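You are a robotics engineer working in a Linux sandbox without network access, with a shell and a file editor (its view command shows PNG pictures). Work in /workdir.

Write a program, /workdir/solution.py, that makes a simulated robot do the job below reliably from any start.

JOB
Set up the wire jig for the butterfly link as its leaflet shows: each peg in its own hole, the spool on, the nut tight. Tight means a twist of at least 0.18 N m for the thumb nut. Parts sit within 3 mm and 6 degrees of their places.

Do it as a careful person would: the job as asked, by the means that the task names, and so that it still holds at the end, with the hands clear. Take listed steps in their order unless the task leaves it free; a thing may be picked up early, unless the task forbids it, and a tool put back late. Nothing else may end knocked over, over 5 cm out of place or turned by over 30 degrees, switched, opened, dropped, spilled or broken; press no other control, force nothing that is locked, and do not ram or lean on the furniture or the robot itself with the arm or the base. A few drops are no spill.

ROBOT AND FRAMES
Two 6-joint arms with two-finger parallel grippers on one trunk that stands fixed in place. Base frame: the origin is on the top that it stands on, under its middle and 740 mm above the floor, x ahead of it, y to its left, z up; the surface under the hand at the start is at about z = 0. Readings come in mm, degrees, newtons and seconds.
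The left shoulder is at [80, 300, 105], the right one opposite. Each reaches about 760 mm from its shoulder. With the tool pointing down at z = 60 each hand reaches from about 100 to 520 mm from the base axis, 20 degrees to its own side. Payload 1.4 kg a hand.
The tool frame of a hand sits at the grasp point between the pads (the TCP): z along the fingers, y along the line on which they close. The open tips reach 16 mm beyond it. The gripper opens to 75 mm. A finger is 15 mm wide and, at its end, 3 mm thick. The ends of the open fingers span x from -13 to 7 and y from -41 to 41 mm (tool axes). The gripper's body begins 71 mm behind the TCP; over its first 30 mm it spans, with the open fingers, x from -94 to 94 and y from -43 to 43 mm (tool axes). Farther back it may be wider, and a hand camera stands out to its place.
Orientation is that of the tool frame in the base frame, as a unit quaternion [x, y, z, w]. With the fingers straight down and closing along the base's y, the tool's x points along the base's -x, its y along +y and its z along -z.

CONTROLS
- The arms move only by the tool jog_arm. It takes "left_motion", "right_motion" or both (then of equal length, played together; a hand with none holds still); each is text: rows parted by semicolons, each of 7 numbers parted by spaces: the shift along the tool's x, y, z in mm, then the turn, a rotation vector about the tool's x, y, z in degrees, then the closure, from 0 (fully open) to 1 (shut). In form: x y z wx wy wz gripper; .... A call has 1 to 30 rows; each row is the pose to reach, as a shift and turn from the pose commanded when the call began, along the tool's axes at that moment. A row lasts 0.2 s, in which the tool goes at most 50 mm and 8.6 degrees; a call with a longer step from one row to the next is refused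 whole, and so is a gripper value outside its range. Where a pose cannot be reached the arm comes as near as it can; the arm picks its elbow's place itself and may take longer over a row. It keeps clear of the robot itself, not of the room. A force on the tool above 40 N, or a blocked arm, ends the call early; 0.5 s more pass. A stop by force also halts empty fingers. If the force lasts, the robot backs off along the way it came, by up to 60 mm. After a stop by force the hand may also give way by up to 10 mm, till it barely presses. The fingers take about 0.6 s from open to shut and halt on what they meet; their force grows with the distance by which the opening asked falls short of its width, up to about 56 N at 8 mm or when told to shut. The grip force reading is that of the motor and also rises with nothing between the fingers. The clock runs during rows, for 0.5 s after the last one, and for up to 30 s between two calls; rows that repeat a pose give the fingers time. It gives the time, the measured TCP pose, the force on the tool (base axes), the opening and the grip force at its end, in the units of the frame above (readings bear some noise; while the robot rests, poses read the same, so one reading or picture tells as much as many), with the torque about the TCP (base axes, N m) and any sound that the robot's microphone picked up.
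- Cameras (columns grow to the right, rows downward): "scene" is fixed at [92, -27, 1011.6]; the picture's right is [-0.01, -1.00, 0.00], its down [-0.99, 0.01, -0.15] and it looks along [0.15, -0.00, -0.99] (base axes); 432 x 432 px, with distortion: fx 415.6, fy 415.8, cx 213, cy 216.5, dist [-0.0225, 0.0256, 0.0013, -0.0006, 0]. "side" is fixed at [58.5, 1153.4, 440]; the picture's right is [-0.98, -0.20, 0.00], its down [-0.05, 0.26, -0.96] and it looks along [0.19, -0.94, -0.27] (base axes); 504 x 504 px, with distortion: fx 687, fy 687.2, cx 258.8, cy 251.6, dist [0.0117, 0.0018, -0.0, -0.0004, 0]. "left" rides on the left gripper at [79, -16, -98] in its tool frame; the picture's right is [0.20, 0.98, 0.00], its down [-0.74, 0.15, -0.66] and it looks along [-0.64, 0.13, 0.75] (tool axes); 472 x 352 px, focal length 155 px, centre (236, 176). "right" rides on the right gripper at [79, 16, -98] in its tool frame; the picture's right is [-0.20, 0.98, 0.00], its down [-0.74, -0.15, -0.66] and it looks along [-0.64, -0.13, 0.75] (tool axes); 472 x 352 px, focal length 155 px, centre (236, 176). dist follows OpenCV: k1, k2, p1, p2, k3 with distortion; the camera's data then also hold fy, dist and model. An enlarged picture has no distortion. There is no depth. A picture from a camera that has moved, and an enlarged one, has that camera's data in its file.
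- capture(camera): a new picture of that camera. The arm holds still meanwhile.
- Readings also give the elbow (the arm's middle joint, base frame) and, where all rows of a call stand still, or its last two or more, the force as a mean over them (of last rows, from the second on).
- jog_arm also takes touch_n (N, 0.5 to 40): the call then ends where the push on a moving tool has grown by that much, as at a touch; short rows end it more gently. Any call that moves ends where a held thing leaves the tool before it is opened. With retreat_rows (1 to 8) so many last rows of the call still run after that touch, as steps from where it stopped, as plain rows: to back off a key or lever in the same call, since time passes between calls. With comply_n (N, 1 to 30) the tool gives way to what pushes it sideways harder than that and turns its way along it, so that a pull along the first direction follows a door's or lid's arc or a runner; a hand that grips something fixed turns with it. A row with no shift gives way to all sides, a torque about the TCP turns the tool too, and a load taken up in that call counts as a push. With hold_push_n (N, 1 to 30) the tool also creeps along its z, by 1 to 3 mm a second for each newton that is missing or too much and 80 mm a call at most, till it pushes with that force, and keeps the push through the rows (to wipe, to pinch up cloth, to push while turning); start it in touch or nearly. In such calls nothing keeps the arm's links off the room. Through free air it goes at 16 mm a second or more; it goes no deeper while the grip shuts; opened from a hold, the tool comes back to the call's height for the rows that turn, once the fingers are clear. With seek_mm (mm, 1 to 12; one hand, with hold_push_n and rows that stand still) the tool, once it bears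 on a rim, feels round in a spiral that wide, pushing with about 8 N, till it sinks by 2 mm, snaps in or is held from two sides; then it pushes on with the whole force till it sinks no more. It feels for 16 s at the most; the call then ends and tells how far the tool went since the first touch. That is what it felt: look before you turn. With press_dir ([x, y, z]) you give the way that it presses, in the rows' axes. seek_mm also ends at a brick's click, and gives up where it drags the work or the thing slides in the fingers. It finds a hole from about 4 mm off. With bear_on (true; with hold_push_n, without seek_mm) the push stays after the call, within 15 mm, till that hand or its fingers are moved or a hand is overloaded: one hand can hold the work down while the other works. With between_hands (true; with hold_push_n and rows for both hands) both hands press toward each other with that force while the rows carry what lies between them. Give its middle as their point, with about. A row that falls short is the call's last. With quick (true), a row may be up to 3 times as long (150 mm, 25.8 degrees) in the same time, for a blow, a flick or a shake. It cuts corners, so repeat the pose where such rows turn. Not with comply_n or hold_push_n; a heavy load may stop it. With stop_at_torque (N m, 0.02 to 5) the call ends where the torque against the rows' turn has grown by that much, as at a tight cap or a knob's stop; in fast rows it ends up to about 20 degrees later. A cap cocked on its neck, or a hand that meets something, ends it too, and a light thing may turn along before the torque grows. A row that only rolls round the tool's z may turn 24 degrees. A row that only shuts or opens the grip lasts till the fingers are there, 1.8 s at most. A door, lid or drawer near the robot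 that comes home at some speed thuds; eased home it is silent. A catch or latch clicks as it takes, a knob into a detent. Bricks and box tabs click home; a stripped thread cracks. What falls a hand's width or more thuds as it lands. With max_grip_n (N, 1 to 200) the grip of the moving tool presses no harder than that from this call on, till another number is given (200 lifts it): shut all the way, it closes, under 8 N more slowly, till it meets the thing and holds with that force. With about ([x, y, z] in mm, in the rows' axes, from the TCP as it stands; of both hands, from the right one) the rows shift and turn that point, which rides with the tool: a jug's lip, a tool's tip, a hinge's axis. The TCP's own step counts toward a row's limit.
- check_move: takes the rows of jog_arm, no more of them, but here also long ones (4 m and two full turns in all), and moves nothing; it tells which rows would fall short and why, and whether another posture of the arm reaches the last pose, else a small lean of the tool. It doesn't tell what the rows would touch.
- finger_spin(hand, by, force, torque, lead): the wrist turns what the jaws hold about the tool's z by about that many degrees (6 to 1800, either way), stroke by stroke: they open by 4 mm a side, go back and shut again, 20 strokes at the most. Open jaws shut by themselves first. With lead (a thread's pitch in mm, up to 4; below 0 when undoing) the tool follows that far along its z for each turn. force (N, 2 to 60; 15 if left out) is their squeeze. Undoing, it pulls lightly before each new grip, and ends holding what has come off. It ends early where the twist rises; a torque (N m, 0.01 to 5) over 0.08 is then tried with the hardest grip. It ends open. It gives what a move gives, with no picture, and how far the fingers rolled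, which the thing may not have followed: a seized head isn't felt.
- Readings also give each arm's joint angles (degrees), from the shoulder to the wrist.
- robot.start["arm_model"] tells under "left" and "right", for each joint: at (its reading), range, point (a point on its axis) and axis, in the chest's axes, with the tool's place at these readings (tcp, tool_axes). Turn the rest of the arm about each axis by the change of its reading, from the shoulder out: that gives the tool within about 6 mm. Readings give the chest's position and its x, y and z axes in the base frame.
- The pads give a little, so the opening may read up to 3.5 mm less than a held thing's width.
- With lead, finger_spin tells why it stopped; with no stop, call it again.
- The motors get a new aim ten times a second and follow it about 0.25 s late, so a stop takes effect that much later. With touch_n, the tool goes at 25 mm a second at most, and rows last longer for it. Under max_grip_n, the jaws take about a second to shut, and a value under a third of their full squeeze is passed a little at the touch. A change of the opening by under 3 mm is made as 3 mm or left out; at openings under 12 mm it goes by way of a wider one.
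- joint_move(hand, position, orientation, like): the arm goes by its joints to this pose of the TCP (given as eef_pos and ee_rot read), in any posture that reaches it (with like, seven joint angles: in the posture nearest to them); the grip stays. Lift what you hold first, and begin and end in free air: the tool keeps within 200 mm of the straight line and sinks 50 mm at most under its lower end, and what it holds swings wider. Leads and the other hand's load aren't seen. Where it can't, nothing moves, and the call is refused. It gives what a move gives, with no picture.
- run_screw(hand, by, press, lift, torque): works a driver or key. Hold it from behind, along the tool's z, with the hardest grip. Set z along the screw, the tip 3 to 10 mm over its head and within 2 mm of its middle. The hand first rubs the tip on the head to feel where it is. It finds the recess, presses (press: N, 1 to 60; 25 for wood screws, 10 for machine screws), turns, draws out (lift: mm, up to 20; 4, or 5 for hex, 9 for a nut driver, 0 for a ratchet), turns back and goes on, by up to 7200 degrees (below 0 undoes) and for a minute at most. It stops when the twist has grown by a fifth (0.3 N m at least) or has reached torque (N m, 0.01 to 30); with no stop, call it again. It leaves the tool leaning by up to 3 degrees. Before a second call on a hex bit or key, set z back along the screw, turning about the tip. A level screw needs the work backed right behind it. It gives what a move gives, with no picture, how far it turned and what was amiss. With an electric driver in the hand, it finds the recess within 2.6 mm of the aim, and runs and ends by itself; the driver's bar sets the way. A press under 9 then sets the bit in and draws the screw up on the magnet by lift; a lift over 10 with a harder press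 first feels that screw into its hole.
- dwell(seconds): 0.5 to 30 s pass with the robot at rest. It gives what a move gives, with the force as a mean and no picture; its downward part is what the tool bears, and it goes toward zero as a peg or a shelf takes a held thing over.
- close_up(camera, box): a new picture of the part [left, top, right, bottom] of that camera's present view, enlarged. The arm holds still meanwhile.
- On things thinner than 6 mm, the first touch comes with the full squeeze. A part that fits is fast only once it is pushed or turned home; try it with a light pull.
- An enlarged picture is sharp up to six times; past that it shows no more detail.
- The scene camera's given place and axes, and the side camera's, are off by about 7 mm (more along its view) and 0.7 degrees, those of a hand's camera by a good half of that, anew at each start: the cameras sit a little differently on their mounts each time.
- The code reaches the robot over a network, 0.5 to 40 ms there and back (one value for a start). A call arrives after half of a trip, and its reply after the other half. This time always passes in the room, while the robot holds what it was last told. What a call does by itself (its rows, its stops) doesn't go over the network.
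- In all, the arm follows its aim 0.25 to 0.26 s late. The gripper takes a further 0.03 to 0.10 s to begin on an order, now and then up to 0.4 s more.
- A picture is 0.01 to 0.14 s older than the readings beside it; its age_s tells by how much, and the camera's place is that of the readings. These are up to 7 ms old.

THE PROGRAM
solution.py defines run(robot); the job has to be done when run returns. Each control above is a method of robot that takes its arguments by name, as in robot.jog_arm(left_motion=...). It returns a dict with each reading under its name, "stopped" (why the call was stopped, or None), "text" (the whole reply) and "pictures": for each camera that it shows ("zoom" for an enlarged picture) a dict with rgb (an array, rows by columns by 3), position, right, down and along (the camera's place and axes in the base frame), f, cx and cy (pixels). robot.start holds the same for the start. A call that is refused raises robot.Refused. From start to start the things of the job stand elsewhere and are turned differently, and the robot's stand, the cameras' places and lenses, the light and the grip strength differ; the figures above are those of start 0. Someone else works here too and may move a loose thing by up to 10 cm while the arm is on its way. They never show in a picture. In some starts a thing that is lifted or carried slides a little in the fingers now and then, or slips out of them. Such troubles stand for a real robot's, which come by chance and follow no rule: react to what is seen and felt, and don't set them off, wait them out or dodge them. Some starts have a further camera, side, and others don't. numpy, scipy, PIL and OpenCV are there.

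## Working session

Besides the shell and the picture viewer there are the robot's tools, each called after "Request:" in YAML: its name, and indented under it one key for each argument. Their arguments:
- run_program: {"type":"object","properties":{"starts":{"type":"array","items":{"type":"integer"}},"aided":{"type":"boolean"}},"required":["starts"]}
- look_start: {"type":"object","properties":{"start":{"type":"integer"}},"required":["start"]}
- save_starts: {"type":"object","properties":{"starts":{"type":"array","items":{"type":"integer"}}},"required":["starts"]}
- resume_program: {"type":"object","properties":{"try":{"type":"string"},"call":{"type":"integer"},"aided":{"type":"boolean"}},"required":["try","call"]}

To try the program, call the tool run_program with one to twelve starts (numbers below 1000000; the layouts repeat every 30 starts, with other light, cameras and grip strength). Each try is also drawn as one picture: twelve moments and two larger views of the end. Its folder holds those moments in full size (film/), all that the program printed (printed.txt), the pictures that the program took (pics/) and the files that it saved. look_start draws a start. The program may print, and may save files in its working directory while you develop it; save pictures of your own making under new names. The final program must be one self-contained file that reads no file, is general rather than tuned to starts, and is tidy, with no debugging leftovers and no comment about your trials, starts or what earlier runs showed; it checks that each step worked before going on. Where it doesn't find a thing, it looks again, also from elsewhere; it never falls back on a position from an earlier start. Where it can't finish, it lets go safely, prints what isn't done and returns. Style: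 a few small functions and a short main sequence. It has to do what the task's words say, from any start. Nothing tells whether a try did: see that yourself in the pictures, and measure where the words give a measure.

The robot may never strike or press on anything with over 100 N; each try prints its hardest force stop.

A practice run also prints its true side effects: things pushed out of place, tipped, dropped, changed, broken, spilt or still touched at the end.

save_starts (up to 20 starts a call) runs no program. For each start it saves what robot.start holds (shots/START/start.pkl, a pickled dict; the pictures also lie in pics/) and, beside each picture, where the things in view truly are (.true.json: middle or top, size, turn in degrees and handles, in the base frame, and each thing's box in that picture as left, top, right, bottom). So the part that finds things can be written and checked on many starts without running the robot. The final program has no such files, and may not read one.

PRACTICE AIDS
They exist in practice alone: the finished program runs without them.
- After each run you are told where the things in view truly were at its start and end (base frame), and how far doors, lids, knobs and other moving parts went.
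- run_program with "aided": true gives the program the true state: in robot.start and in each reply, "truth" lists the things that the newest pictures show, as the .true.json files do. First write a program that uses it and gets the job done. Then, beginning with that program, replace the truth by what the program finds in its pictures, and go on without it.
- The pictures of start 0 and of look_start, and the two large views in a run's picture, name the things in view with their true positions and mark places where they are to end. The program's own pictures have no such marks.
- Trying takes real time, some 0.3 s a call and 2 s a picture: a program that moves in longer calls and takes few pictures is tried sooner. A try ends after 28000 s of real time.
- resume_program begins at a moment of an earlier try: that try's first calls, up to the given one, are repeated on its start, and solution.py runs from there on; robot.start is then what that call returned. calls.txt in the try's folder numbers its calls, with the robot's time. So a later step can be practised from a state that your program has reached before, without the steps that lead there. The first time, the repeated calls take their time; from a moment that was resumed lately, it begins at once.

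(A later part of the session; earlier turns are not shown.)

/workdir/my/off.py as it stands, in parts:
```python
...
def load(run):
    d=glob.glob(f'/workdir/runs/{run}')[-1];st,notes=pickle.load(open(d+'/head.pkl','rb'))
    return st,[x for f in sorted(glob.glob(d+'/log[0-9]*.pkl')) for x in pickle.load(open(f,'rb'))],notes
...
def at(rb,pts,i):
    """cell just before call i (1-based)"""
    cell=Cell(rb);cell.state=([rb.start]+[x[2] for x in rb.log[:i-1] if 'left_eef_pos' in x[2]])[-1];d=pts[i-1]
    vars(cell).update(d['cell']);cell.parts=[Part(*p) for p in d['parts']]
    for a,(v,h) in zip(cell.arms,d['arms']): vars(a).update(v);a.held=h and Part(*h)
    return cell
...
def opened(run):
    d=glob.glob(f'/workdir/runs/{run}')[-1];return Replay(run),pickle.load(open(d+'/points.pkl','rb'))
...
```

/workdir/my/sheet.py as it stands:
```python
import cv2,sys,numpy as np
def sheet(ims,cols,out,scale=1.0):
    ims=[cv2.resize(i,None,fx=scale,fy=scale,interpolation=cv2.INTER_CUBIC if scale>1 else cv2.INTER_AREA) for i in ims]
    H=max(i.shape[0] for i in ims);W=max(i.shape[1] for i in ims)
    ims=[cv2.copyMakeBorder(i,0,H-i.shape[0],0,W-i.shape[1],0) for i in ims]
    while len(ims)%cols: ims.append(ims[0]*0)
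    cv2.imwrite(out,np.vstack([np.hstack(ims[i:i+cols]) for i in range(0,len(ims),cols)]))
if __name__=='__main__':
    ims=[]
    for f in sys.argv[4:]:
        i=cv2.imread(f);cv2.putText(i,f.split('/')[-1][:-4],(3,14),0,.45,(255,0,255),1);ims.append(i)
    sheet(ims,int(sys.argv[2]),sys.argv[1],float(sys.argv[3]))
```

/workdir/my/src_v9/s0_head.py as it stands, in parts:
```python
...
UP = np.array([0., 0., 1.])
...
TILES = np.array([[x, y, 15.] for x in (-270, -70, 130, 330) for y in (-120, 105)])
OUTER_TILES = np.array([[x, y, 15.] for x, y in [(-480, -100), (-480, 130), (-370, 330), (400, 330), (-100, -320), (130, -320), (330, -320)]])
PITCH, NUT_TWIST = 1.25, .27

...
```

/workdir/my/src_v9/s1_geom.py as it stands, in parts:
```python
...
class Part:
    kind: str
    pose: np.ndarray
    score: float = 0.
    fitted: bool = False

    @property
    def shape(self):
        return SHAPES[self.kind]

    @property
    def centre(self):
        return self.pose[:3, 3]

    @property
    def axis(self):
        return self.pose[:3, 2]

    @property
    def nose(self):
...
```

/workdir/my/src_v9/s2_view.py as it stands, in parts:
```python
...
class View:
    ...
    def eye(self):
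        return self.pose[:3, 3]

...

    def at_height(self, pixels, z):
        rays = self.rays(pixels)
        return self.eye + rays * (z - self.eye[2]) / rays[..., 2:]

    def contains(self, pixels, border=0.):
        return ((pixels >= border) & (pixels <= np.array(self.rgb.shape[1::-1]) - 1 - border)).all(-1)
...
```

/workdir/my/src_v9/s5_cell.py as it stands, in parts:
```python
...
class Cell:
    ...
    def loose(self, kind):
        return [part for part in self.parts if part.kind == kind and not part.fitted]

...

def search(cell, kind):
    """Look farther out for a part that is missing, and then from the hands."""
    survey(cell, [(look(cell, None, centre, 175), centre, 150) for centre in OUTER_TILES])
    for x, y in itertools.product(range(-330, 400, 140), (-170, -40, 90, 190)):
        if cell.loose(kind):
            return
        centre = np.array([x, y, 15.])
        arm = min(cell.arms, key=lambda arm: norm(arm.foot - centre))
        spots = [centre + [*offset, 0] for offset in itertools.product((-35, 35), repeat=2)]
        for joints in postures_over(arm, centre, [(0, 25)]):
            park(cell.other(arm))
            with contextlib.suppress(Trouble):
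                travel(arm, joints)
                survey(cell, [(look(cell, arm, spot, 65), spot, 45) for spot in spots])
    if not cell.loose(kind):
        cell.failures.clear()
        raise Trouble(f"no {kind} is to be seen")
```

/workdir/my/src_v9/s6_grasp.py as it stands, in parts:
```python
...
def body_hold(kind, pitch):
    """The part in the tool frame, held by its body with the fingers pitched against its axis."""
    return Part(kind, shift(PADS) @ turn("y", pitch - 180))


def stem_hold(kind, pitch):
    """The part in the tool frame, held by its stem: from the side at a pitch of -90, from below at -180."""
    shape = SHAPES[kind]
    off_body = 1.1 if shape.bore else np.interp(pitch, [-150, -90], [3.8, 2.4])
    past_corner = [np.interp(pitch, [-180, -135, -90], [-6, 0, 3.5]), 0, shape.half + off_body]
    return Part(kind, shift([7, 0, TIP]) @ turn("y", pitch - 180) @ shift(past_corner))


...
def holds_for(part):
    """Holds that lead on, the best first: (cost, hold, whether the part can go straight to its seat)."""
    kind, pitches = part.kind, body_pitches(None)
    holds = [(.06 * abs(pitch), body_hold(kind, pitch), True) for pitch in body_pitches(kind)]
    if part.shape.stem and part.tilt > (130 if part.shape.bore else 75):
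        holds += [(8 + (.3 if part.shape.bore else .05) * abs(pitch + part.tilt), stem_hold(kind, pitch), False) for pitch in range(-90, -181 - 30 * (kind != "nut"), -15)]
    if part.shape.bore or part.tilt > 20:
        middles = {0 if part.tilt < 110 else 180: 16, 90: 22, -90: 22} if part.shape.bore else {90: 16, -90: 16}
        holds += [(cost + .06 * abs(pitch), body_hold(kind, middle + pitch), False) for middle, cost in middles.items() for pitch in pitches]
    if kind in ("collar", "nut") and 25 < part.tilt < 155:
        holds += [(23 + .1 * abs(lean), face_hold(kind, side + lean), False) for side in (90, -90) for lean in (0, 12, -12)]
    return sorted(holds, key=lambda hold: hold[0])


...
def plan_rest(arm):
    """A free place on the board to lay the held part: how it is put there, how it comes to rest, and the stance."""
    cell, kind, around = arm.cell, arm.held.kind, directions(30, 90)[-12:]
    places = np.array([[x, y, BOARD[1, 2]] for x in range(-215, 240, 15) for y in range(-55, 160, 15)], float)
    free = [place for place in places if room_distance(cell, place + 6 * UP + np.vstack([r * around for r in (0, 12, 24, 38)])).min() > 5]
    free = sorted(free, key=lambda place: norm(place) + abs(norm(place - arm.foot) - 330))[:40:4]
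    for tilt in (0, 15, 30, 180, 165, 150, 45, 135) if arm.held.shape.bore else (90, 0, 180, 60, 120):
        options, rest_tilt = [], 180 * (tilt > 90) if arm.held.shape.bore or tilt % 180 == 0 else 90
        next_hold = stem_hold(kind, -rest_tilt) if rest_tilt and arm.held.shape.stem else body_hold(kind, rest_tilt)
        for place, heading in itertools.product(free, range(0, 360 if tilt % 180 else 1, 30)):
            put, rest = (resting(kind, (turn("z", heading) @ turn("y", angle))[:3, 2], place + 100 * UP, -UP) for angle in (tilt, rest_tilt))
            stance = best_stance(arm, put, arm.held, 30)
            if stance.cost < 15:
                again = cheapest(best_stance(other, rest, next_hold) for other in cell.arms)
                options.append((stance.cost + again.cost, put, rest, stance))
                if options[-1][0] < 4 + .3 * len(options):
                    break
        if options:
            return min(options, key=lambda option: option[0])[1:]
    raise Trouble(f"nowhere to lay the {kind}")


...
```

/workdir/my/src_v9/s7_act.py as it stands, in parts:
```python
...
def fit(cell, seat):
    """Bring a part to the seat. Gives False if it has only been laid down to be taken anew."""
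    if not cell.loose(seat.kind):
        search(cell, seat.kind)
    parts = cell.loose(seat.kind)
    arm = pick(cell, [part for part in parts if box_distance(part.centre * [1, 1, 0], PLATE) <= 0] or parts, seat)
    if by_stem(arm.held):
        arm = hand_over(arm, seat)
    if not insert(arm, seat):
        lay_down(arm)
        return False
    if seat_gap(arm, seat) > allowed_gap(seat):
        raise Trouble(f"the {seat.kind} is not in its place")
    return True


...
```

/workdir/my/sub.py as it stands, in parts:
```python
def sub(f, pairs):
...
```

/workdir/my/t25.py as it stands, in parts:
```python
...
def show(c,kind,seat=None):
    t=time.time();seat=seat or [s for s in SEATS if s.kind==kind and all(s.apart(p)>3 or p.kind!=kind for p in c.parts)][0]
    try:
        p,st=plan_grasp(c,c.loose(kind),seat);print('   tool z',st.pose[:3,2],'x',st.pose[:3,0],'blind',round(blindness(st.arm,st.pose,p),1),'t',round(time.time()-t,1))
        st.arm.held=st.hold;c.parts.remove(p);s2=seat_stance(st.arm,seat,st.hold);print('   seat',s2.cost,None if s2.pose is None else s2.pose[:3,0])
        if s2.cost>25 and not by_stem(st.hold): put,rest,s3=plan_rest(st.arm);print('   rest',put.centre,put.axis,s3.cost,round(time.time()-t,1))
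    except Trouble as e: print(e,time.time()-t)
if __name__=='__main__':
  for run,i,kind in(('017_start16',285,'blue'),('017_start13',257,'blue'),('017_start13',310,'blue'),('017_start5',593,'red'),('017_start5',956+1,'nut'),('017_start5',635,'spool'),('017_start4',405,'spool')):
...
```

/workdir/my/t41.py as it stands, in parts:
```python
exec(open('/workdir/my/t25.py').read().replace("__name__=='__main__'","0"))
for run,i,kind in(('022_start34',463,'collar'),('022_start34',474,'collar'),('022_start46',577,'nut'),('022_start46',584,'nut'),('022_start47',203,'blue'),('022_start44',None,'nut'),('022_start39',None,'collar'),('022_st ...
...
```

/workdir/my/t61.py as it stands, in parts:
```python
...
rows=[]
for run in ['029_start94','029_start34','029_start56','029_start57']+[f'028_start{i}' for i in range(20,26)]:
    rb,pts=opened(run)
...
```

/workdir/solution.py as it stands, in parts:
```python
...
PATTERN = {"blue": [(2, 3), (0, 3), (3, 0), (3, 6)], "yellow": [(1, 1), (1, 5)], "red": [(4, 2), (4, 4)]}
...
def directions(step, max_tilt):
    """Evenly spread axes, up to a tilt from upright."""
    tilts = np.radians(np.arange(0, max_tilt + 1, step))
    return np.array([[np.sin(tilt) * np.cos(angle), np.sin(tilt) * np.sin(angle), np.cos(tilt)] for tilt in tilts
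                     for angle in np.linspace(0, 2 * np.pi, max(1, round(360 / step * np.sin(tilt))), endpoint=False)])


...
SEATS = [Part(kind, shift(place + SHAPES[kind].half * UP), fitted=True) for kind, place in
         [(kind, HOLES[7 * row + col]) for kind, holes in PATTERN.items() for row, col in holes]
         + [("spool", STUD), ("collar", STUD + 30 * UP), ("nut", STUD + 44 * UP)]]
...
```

```bash
cd /workdir && for d in runs/033*; do echo $(basename $d) $(grep TWISTS $d/notes.txt) $(grep -c DONE $d/notes.txt) $(grep -c BLOCKED $d/notes.txt); done; grep stroke runs/032_start61/notes.txt | tail -4 | cut -c1-150; python3 - <<'E'
exec(open('/workdir/my/off.py').read())
st,log,notes=load('032_start61')
for i in range(783,802):
    n,k,r=log[i-1]
    s='left' if 'left_motion' in k else 'right'
    print(i,np.array(r[s+'_joint angles'])[[0,1,3,4,5,6]],r[s+'_ft_force'],r[s+'_moment'],r[s+'_opening'],r[s+'_gripper_force'])
E
```

```text
033_start106 918 TWISTS 0.31 [0, 0.18, 0.23, 0.2, 0.27, 0.32, 0.32] 1 1
033_start137 1018 TWISTS 0.31 [0, -0.05, -0.03, 0.12, 0.15, 0.25, 0.27, 0.37, 0.34] 1 0
033_start70 886 TWISTS 0.31 [0, 0.05, 0.0, -0.02, 0.08, 0.16, 0.23, 0.22, 0.28, 0.26, 0.29, 0.28, 0.4, 0.35] 1 1
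033_start71 769 TWISTS 0.32 [0, 0.2, 0.24, 0.26, 0.33, 0.33] 1 0
033_start72 716 TWISTS 0.31 [0, 0.2, 0.26, 0.24, 0.3, 0.32, 0.35] 1 1
033_start73 999 TWISTS 0.32 [0, 0.03, 0.16, 0.03, 0.02, -0.02, -0.09, 0.0, 0.16, 0.12, 0.27, 0.29, 0.28, 0.28, 0.35, 0.32] 1 0
033_start74 771 TWISTS 0.31 [0, 0.16, 0.24, 0.24, 0.33, 0.28, 0.36, 0.34] 1 0
033_start75 746 TWISTS 0.31 [0, 0.22, 0.21, 0.24, 0.19, 0.13, 0.11, 0.1, 0.0, 0.0, -0.06, -0.11, -0.06, 0.01, 0.13, 0.27, 0.24, 0.26, 0.31, 0.34] 1 0
033_start78 795 TWISTS 0.31 [0, 0.21, 0.22, 0.25, 0.22, 0.16, 0.11, 0.1, 0.05, -0.03, 0.08, 0.11, 0.24, 0.22, 0.22, 0.3, 0.34, 0.32] 1 0
033_start79 748 TWISTS 0.32 [0, 0.14, 0.2, 0.27, 0.32, 0.28, 0.23, 0.19, 0.15, 0.13, 0.06, -0.03, 0.04, 0.13, 0.16, 0.26, 0.29, 0.36, 0.36] 1 0
758   stroke [-3.    0.22 14.53] [1.91 0.2  6.  ] 0.07 24.50 False
763   stroke [-1.85 -0.62 14.09] [ 1.8 -0.1  4. ] 0.03 25.30 False
768   stroke [-2.92 -0.17 13.53] [ 1.39 -0.17  2.3 ] 0.09 23.60 False
773   stroke [ 2.73 -2.85 12.34] [0.51 0.17 2.7 ] -0.10 25.30 True
783 [41.1 18.  91.5 69.1 89.7 43. ] [-2.2, 0.6, -0.5] [0.01, -0.02, 0.0] 39.1 0.0
784 [41.1 18.3 91.2 69.5 89.9 42.8] [-3.1, 2.4, 0.4] [-0.35, -0.09, 0.04] 24.5 55.1
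785 [41.2 18.3 91.2 69.5 90.  42.6] [1.0, 1.1, 1.6] [-0.07, 0.08, 0.15] 24.5 54.8
786 [41.5 18.3 91.1 69.4 90.2 41.8] [0.8, 1.0, 4.7] [-0.1, -0.02, 0.2] 24.5 55.6
787 [41.6 18.5 90.9 69.4 90.1 40.2] [-1.0, 2.1, -0.6] [-0.25, -0.05, 0.19] 24.3 55.2
788 [41.7 18.6 90.8 69.4 90.1 39.1] [1.0, 0.5, 5.3] [-0.03, -0.05, 0.19] 24.3 54.6
789 [41.9 19.  90.3 69.6 90.2 37.4] [-1.0, 1.1, 0.8] [-0.06, 0.04, 0.12] 24.1 55.2
790 [42.  19.  90.3 69.4 90.1 35.5] [-0.8, 1.7, 0.7] [-0.02, 0.02, 0.12] 23.9 54.8
791 [42.3 19.4 89.7 69.7 90.5 34. ] [-0.8, 3.0, 0.7] [-0.15, 0.0, 0.02] 23.8 55.4
792 [42.4 19.3 89.7 69.5 90.4 32.6] [0.2, 0.2, 2.6] [-0.05, 0.03, 0.0] 23.6 54.8
793 [42.6 19.3 89.7 69.3 90.4 30.9] [0.4, 0.0, 4.1] [-0.08, -0.01, 0.02] 23.4 54.9
794 [42.7 19.4 89.6 69.3 90.4 29.8] [2.1, -0.8, 4.6] [-0.07, 0.09, -0.06] 23.2 55.2
795 [42.8 19.4 89.6 69.2 90.3 29.1] [0.2, -0.1, 4.3] [-0.17, 0.03, 0.18] 23.2 54.2
796 [43.1 19.7 89.2 69.5 90.7 28.3] [-0.8, 2.7, 1.4] [-0.15, 0.07, 0.19] 23.0 54.8
797 [43.2 19.7 89.1 69.4 90.7 27.2] [1.8, -0.4, 5.2] [0.0, 0.08, 0.27] 23.0 54.8
798 [43.4 20.  88.8 69.6 90.7 26. ] [-1.3, 2.2, 0.9] [-0.12, 0.0, 0.25] 23.0 55.0
799 [43.6 19.9 88.8 69.5 90.8 24.9] [2.2, -0.6, 6.3] [-0.02, 0.05, 0.31] 23.0 54.9
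800 [43.7 20.2 88.5 69.6 90.7 23.7] [-1.6, 2.1, 0.8] [-0.17, -0.02, 0.32] 23.0 55.3
801 [44.  20.1 88.9 69.6 90.8 21.9] [1.6, -0.5, 0.7] [0.01, 0.03, -0.01] 39.0 0.0
```

```bash
cd /workdir && grep -l Traceback runs/0[23]*/notes.txt | head; grep -n 'Trouble(f\|print(' src/*.py | grep "kind" | cut -c1-170; grep -n "#dbg" src/*.py | grep -v "note(" | cut -c1-150; grep -n "note(\|shot(" src/*.py | grep -v "#dbg"
```

```text
src/s5_cell.py:150:        raise Trouble(f"no {kind} is to be seen")
src/s6_grasp.py:222:        raise Trouble(f"no way to take the {seat.kind}")
src/s6_grasp.py:246:    raise Trouble(f"nowhere to lay the {kind}")
src/s7_act.py:12:        raise Trouble(f"the {part.kind} is not where it was")
src/s7_act.py:28:        raise Trouble(f"the {held.kind} is not in the fingers")
src/s7_act.py:38:        raise Trouble(f"the {held.kind} sits badly in the fingers")
src/s7_act.py:102:    raise Trouble(f"it is not clear how the {seat.kind} lies")
src/s7_act.py:202:    raise Trouble(f"the {seat.kind} does not go on")
src/s7_act.py:222:        raise Trouble(f"the {seat.kind}'s place is out of reach")
src/s7_act.py:307:        raise Trouble(f"the {seat.kind} is not in its place")
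src/s7_act.py:340:            print(f"{seat.kind}: {trouble}")
src/s7_act.py:344:    raise Trouble(f"the {seat.kind} could not be fitted")
src/s7_act.py:382:    print("Not fitted:", ", ".join(seat.kind for seat in unfilled(cell)) or "nothing")
src/s7_act.py:34:    raw = seen.centre.copy()  #dbg
src/s7_act.py:49:    was = arm.pose  #dbg
```

```bash
cd /workdir && cp -r src my/src_v10 && python3 - <<'E'
import re
exec(open('my/sub.py').read())
for f in ('s6_grasp.py','s7_act.py'):
    t=open('src/'+f).read()
    t=re.sub(r'\{(seat|part|held)\.kind\}',r'{\1.name}',t)
    open('src/'+f,'w').write(t)
sub('s7_act.py',[('print(f"{seat.name}: {trouble}")','print(f"Trying again: {trouble}.")'),
 ('", ".join(seat.kind for','", ".join(seat.name for'),('search(cell, seat.kind)','search(cell, seat)')])
sub('s6_grasp.py',[('nowhere to lay the {kind}','nowhere to lay the {arm.held.name}')])
sub('s5_cell.py',[('def search(cell, kind):\n    """Look farther out for a part that is missing,','def search(cell, seat):\n    """Look farther out for the part that the seat lacks,'),
 ('        if cell.loose(kind):\n','        if cell.loose(seat.kind):\n'),('    if not cell.loose(kind):\n','    if not cell.loose(seat.kind):\n'),('no {kind} is','no {seat.name} is')])
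sub('s1_geom.py',[('''    @property
    def shape(self):''','''    @property
    def name(self):
        return f"{self.kind} peg" if self.kind in PATTERN else self.kind

    @property
    def shape(self):''')])
E
cat > my/final.sh <<'E'
#!/bin/bash
cd /workdir; cat src/s*.py | grep -v '#dbg$' > solution.py; python3 -m py_compile solution.py
E
chmod +x my/final.sh; my/final.sh; wc solution.py; grep -n "note(\|shot(\|dbg\|open(\|pickle\|truth" solution.py; python3 - <<'E'
import ast,builtins,re,collections
src=open('/workdir/solution.py').read();tree=ast.parse(src)
words=collections.Counter(re.findall(r'[A-Za-z_]\w*',src))
defs=set()
for n in ast.walk(tree):
    if isinstance(n,(ast.FunctionDef,ast.ClassDef)): defs.add(n.name)
top=set()
for n in tree.body:
    if isinstance(n,ast.Assign): top|={x.id for t in n.targets for x in ast.walk(t) if isinstance(x,ast.Name)}
    if isinstance(n,(ast.Import,ast.ImportFrom)): top|={(a.asname or a.name) for a in n.names}
print('unused',[d for d in defs|top if words[d]<2])
for f in ast.walk(tree):
    if isinstance(f,ast.FunctionDef):
        st={x.id for x in ast.walk(f) if isinstance(x,ast.Name) and isinstance(x.ctx,ast.Store)}|{a.arg for x in ast.walk(f) if isinstance(x,ast.arguments) for a in x.args+[y for y in (x.vararg,x.kwarg) if y]}
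        ld={x.id for x in ast.walk(f) if isinstance(x,ast.Name) and isinstance(x.ctx,ast.Load)}
        if st-ld-{'_','self'}: print('unused local',f.name,st-ld-{'_','self'})
        if f in tree.body and ld-st-defs-top-set(dir(builtins)): print('undefined',f.name,ld-st-defs-top-set(dir(builtins)))
L=src.splitlines();print('long',[(i+1,len(l)) for i,l in enumerate(L) if len(l)>130])
print('longest functions',sorted([(f.end_lineno-f.lineno+1,f.name) for f in ast.walk(tree) if isinstance(f,ast.FunctionDef)])[-4:])
print([l for l in L if '#' in l and '-----' not in l])
E
```

```text
 1821 11126 87192 solution.py
unused ['at_height', 'run']
undefined persist {'trouble'}
undefined run {'trouble'}
long [(36, 142), (278, 131), (367, 137), (479, 135), (520, 131), (531, 134), (683, 131), (915, 136), (917, 136), (1155, 132), (1214, 135), (1247, 133), (1297, 139), (1316, 139), (1373, 171), (1376, 141), (1408, 138), (1414, 141), (1547, 133)]
longest functions [(26, 'own_outline'), (29, 'travel'), (30, 'find_jig'), (31, 'plan_meeting')]
["# (row, column) in the leaflet's view from above; the stud lies beside column 0", "# where the parts belong, in the leaflet's order"]
```

```bash
cd /workdir && python3 - <<'E'
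exec(open('my/sub.py').read())
sub('s2_view.py',[('''    def at_height(self, pixels, z):
        rays = self.rays(pixels)
        return self.eye + rays * (z - self.eye[2]) / rays[..., 2:]

''','')])
sub('s6_grasp.py',[('''        holds += [(8 + (.3 if part.shape.bore else .05) * abs(pitch + part.tilt), stem_hold(kind, pitch), False) for pitch in''',
'''        holds += [(8 + (.3 if part.shape.bore else .05) * abs(pitch + part.tilt), stem_hold(kind, pitch), False)
                  for pitch in'''),
('''body_hold(kind, middle + pitch), False) for middle''','''body_hold(kind, middle + pitch), False)
                  for middle'''),
('''place + 100 * UP, -UP) for angle in''','''place + 100 * UP, -UP)
                         for angle in'''),
('''    cell, kind, around = arm.cell, arm.held.kind, directions(30, 90)[-12:]
''','''    cell, kind = arm.cell, arm.held.kind
    around = np.vstack([radius * directions(30, 90)[-12:] for radius in (0, 12, 24, 38)])
'''),('np.vstack([r * around for r in (0, 12, 24, 38)])','around')])
sub('s0_head.py',[('(400, 330), (-100, -320)','(400, 330),\n                                                 (-100, -320)')])
E
my/final.sh; python3 - <<'E'
exec(open('/workdir/my/t25.py').read().replace("__name__=='__main__'","0"))
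rb,pts=opened('029_start94');c=at(rb,pts,497);show(c,'collar');print([s.name for s in SEATS[3:]])
E
sed -n 1,14p solution.py; tail -42 solution.py; cp solution.py my/final_v1.py
```

```text
plan collar [-255.77  103.35   13.5 ] 44 left cost 32.46863173681232 8.268631736812322 hold [ 0.5  -2.29 24.76] [-0.   -0.98 -0.21] open 18.30029258049212 [ 54.16   3.98 123.5   84.04  84.68 -85.5 ]
   tool z [-0.55 -0.03 -0.83] x [-0.05  1.    0.  ] blind 0.0 t 5.7
   seat inf None
   rest [ 25. 110.  21.] [ 0.43 -0.25  0.87] 4.551291196637206 13.9
['blue peg', 'yellow peg', 'yellow peg', 'red peg', 'red peg', 'spool', 'collar', 'nut']
"""Set up the wire jig for the butterfly link.

Units are mm, degrees and newtons. All places are in the jig's frame: the origin lies on the table
under the middle of the plate, x runs from the stud toward the holes, y toward the leaflet, z up.
A part's frame has its origin in the middle of its body and z along its axis, up when it is fitted.
"""
import contextlib
import copy
import functools
import itertools
from dataclasses import dataclass

import cv2
import numpy as np
            troubled = False
        except Trouble as trouble:
            print(f"Trying again: {trouble}.")
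            troubled = True
            cell.failures.append(cell.attempt)
    raise Trouble(f"the {seat.name} could not be fitted")


def unfilled(cell):
    return [seat for seat in SEATS if seat not in cell.parts]


def give_up(cell):
    """Leave nothing in the hands and take them away, as far as that can be done."""
    with contextlib.suppress(Trouble):
        empty_hands(cell, (unfilled(cell) or SEATS)[0])
    for arm in cell.arms:
        with contextlib.suppress(Trouble):
            if arm.held:
                lower(arm, arm.load.nose * [1, 1, 0] - 8 * UP)
                let_go(arm, arm.opening + 12, 35 * UP)
            park(arm)


def run(robot):
    cell = Cell(robot)
    try:
        for arm in cell.arms:
            arm.follow(joint_line(arm, arm.joints, arm.parked))
        find_jig(cell)
        calibrate(cell)
        look_around(cell)
        for _ in range(3):
            for seat in unfilled(cell):
                persist(cell, seat)
            look_around(cell)
            if not unfilled(cell):
                return
    except Trouble as trouble:
        print(f"Stopped: {trouble}.")
        give_up(cell)
    print("Not fitted:", ", ".join(seat.name for seat in unfilled(cell)) or "nothing")
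```

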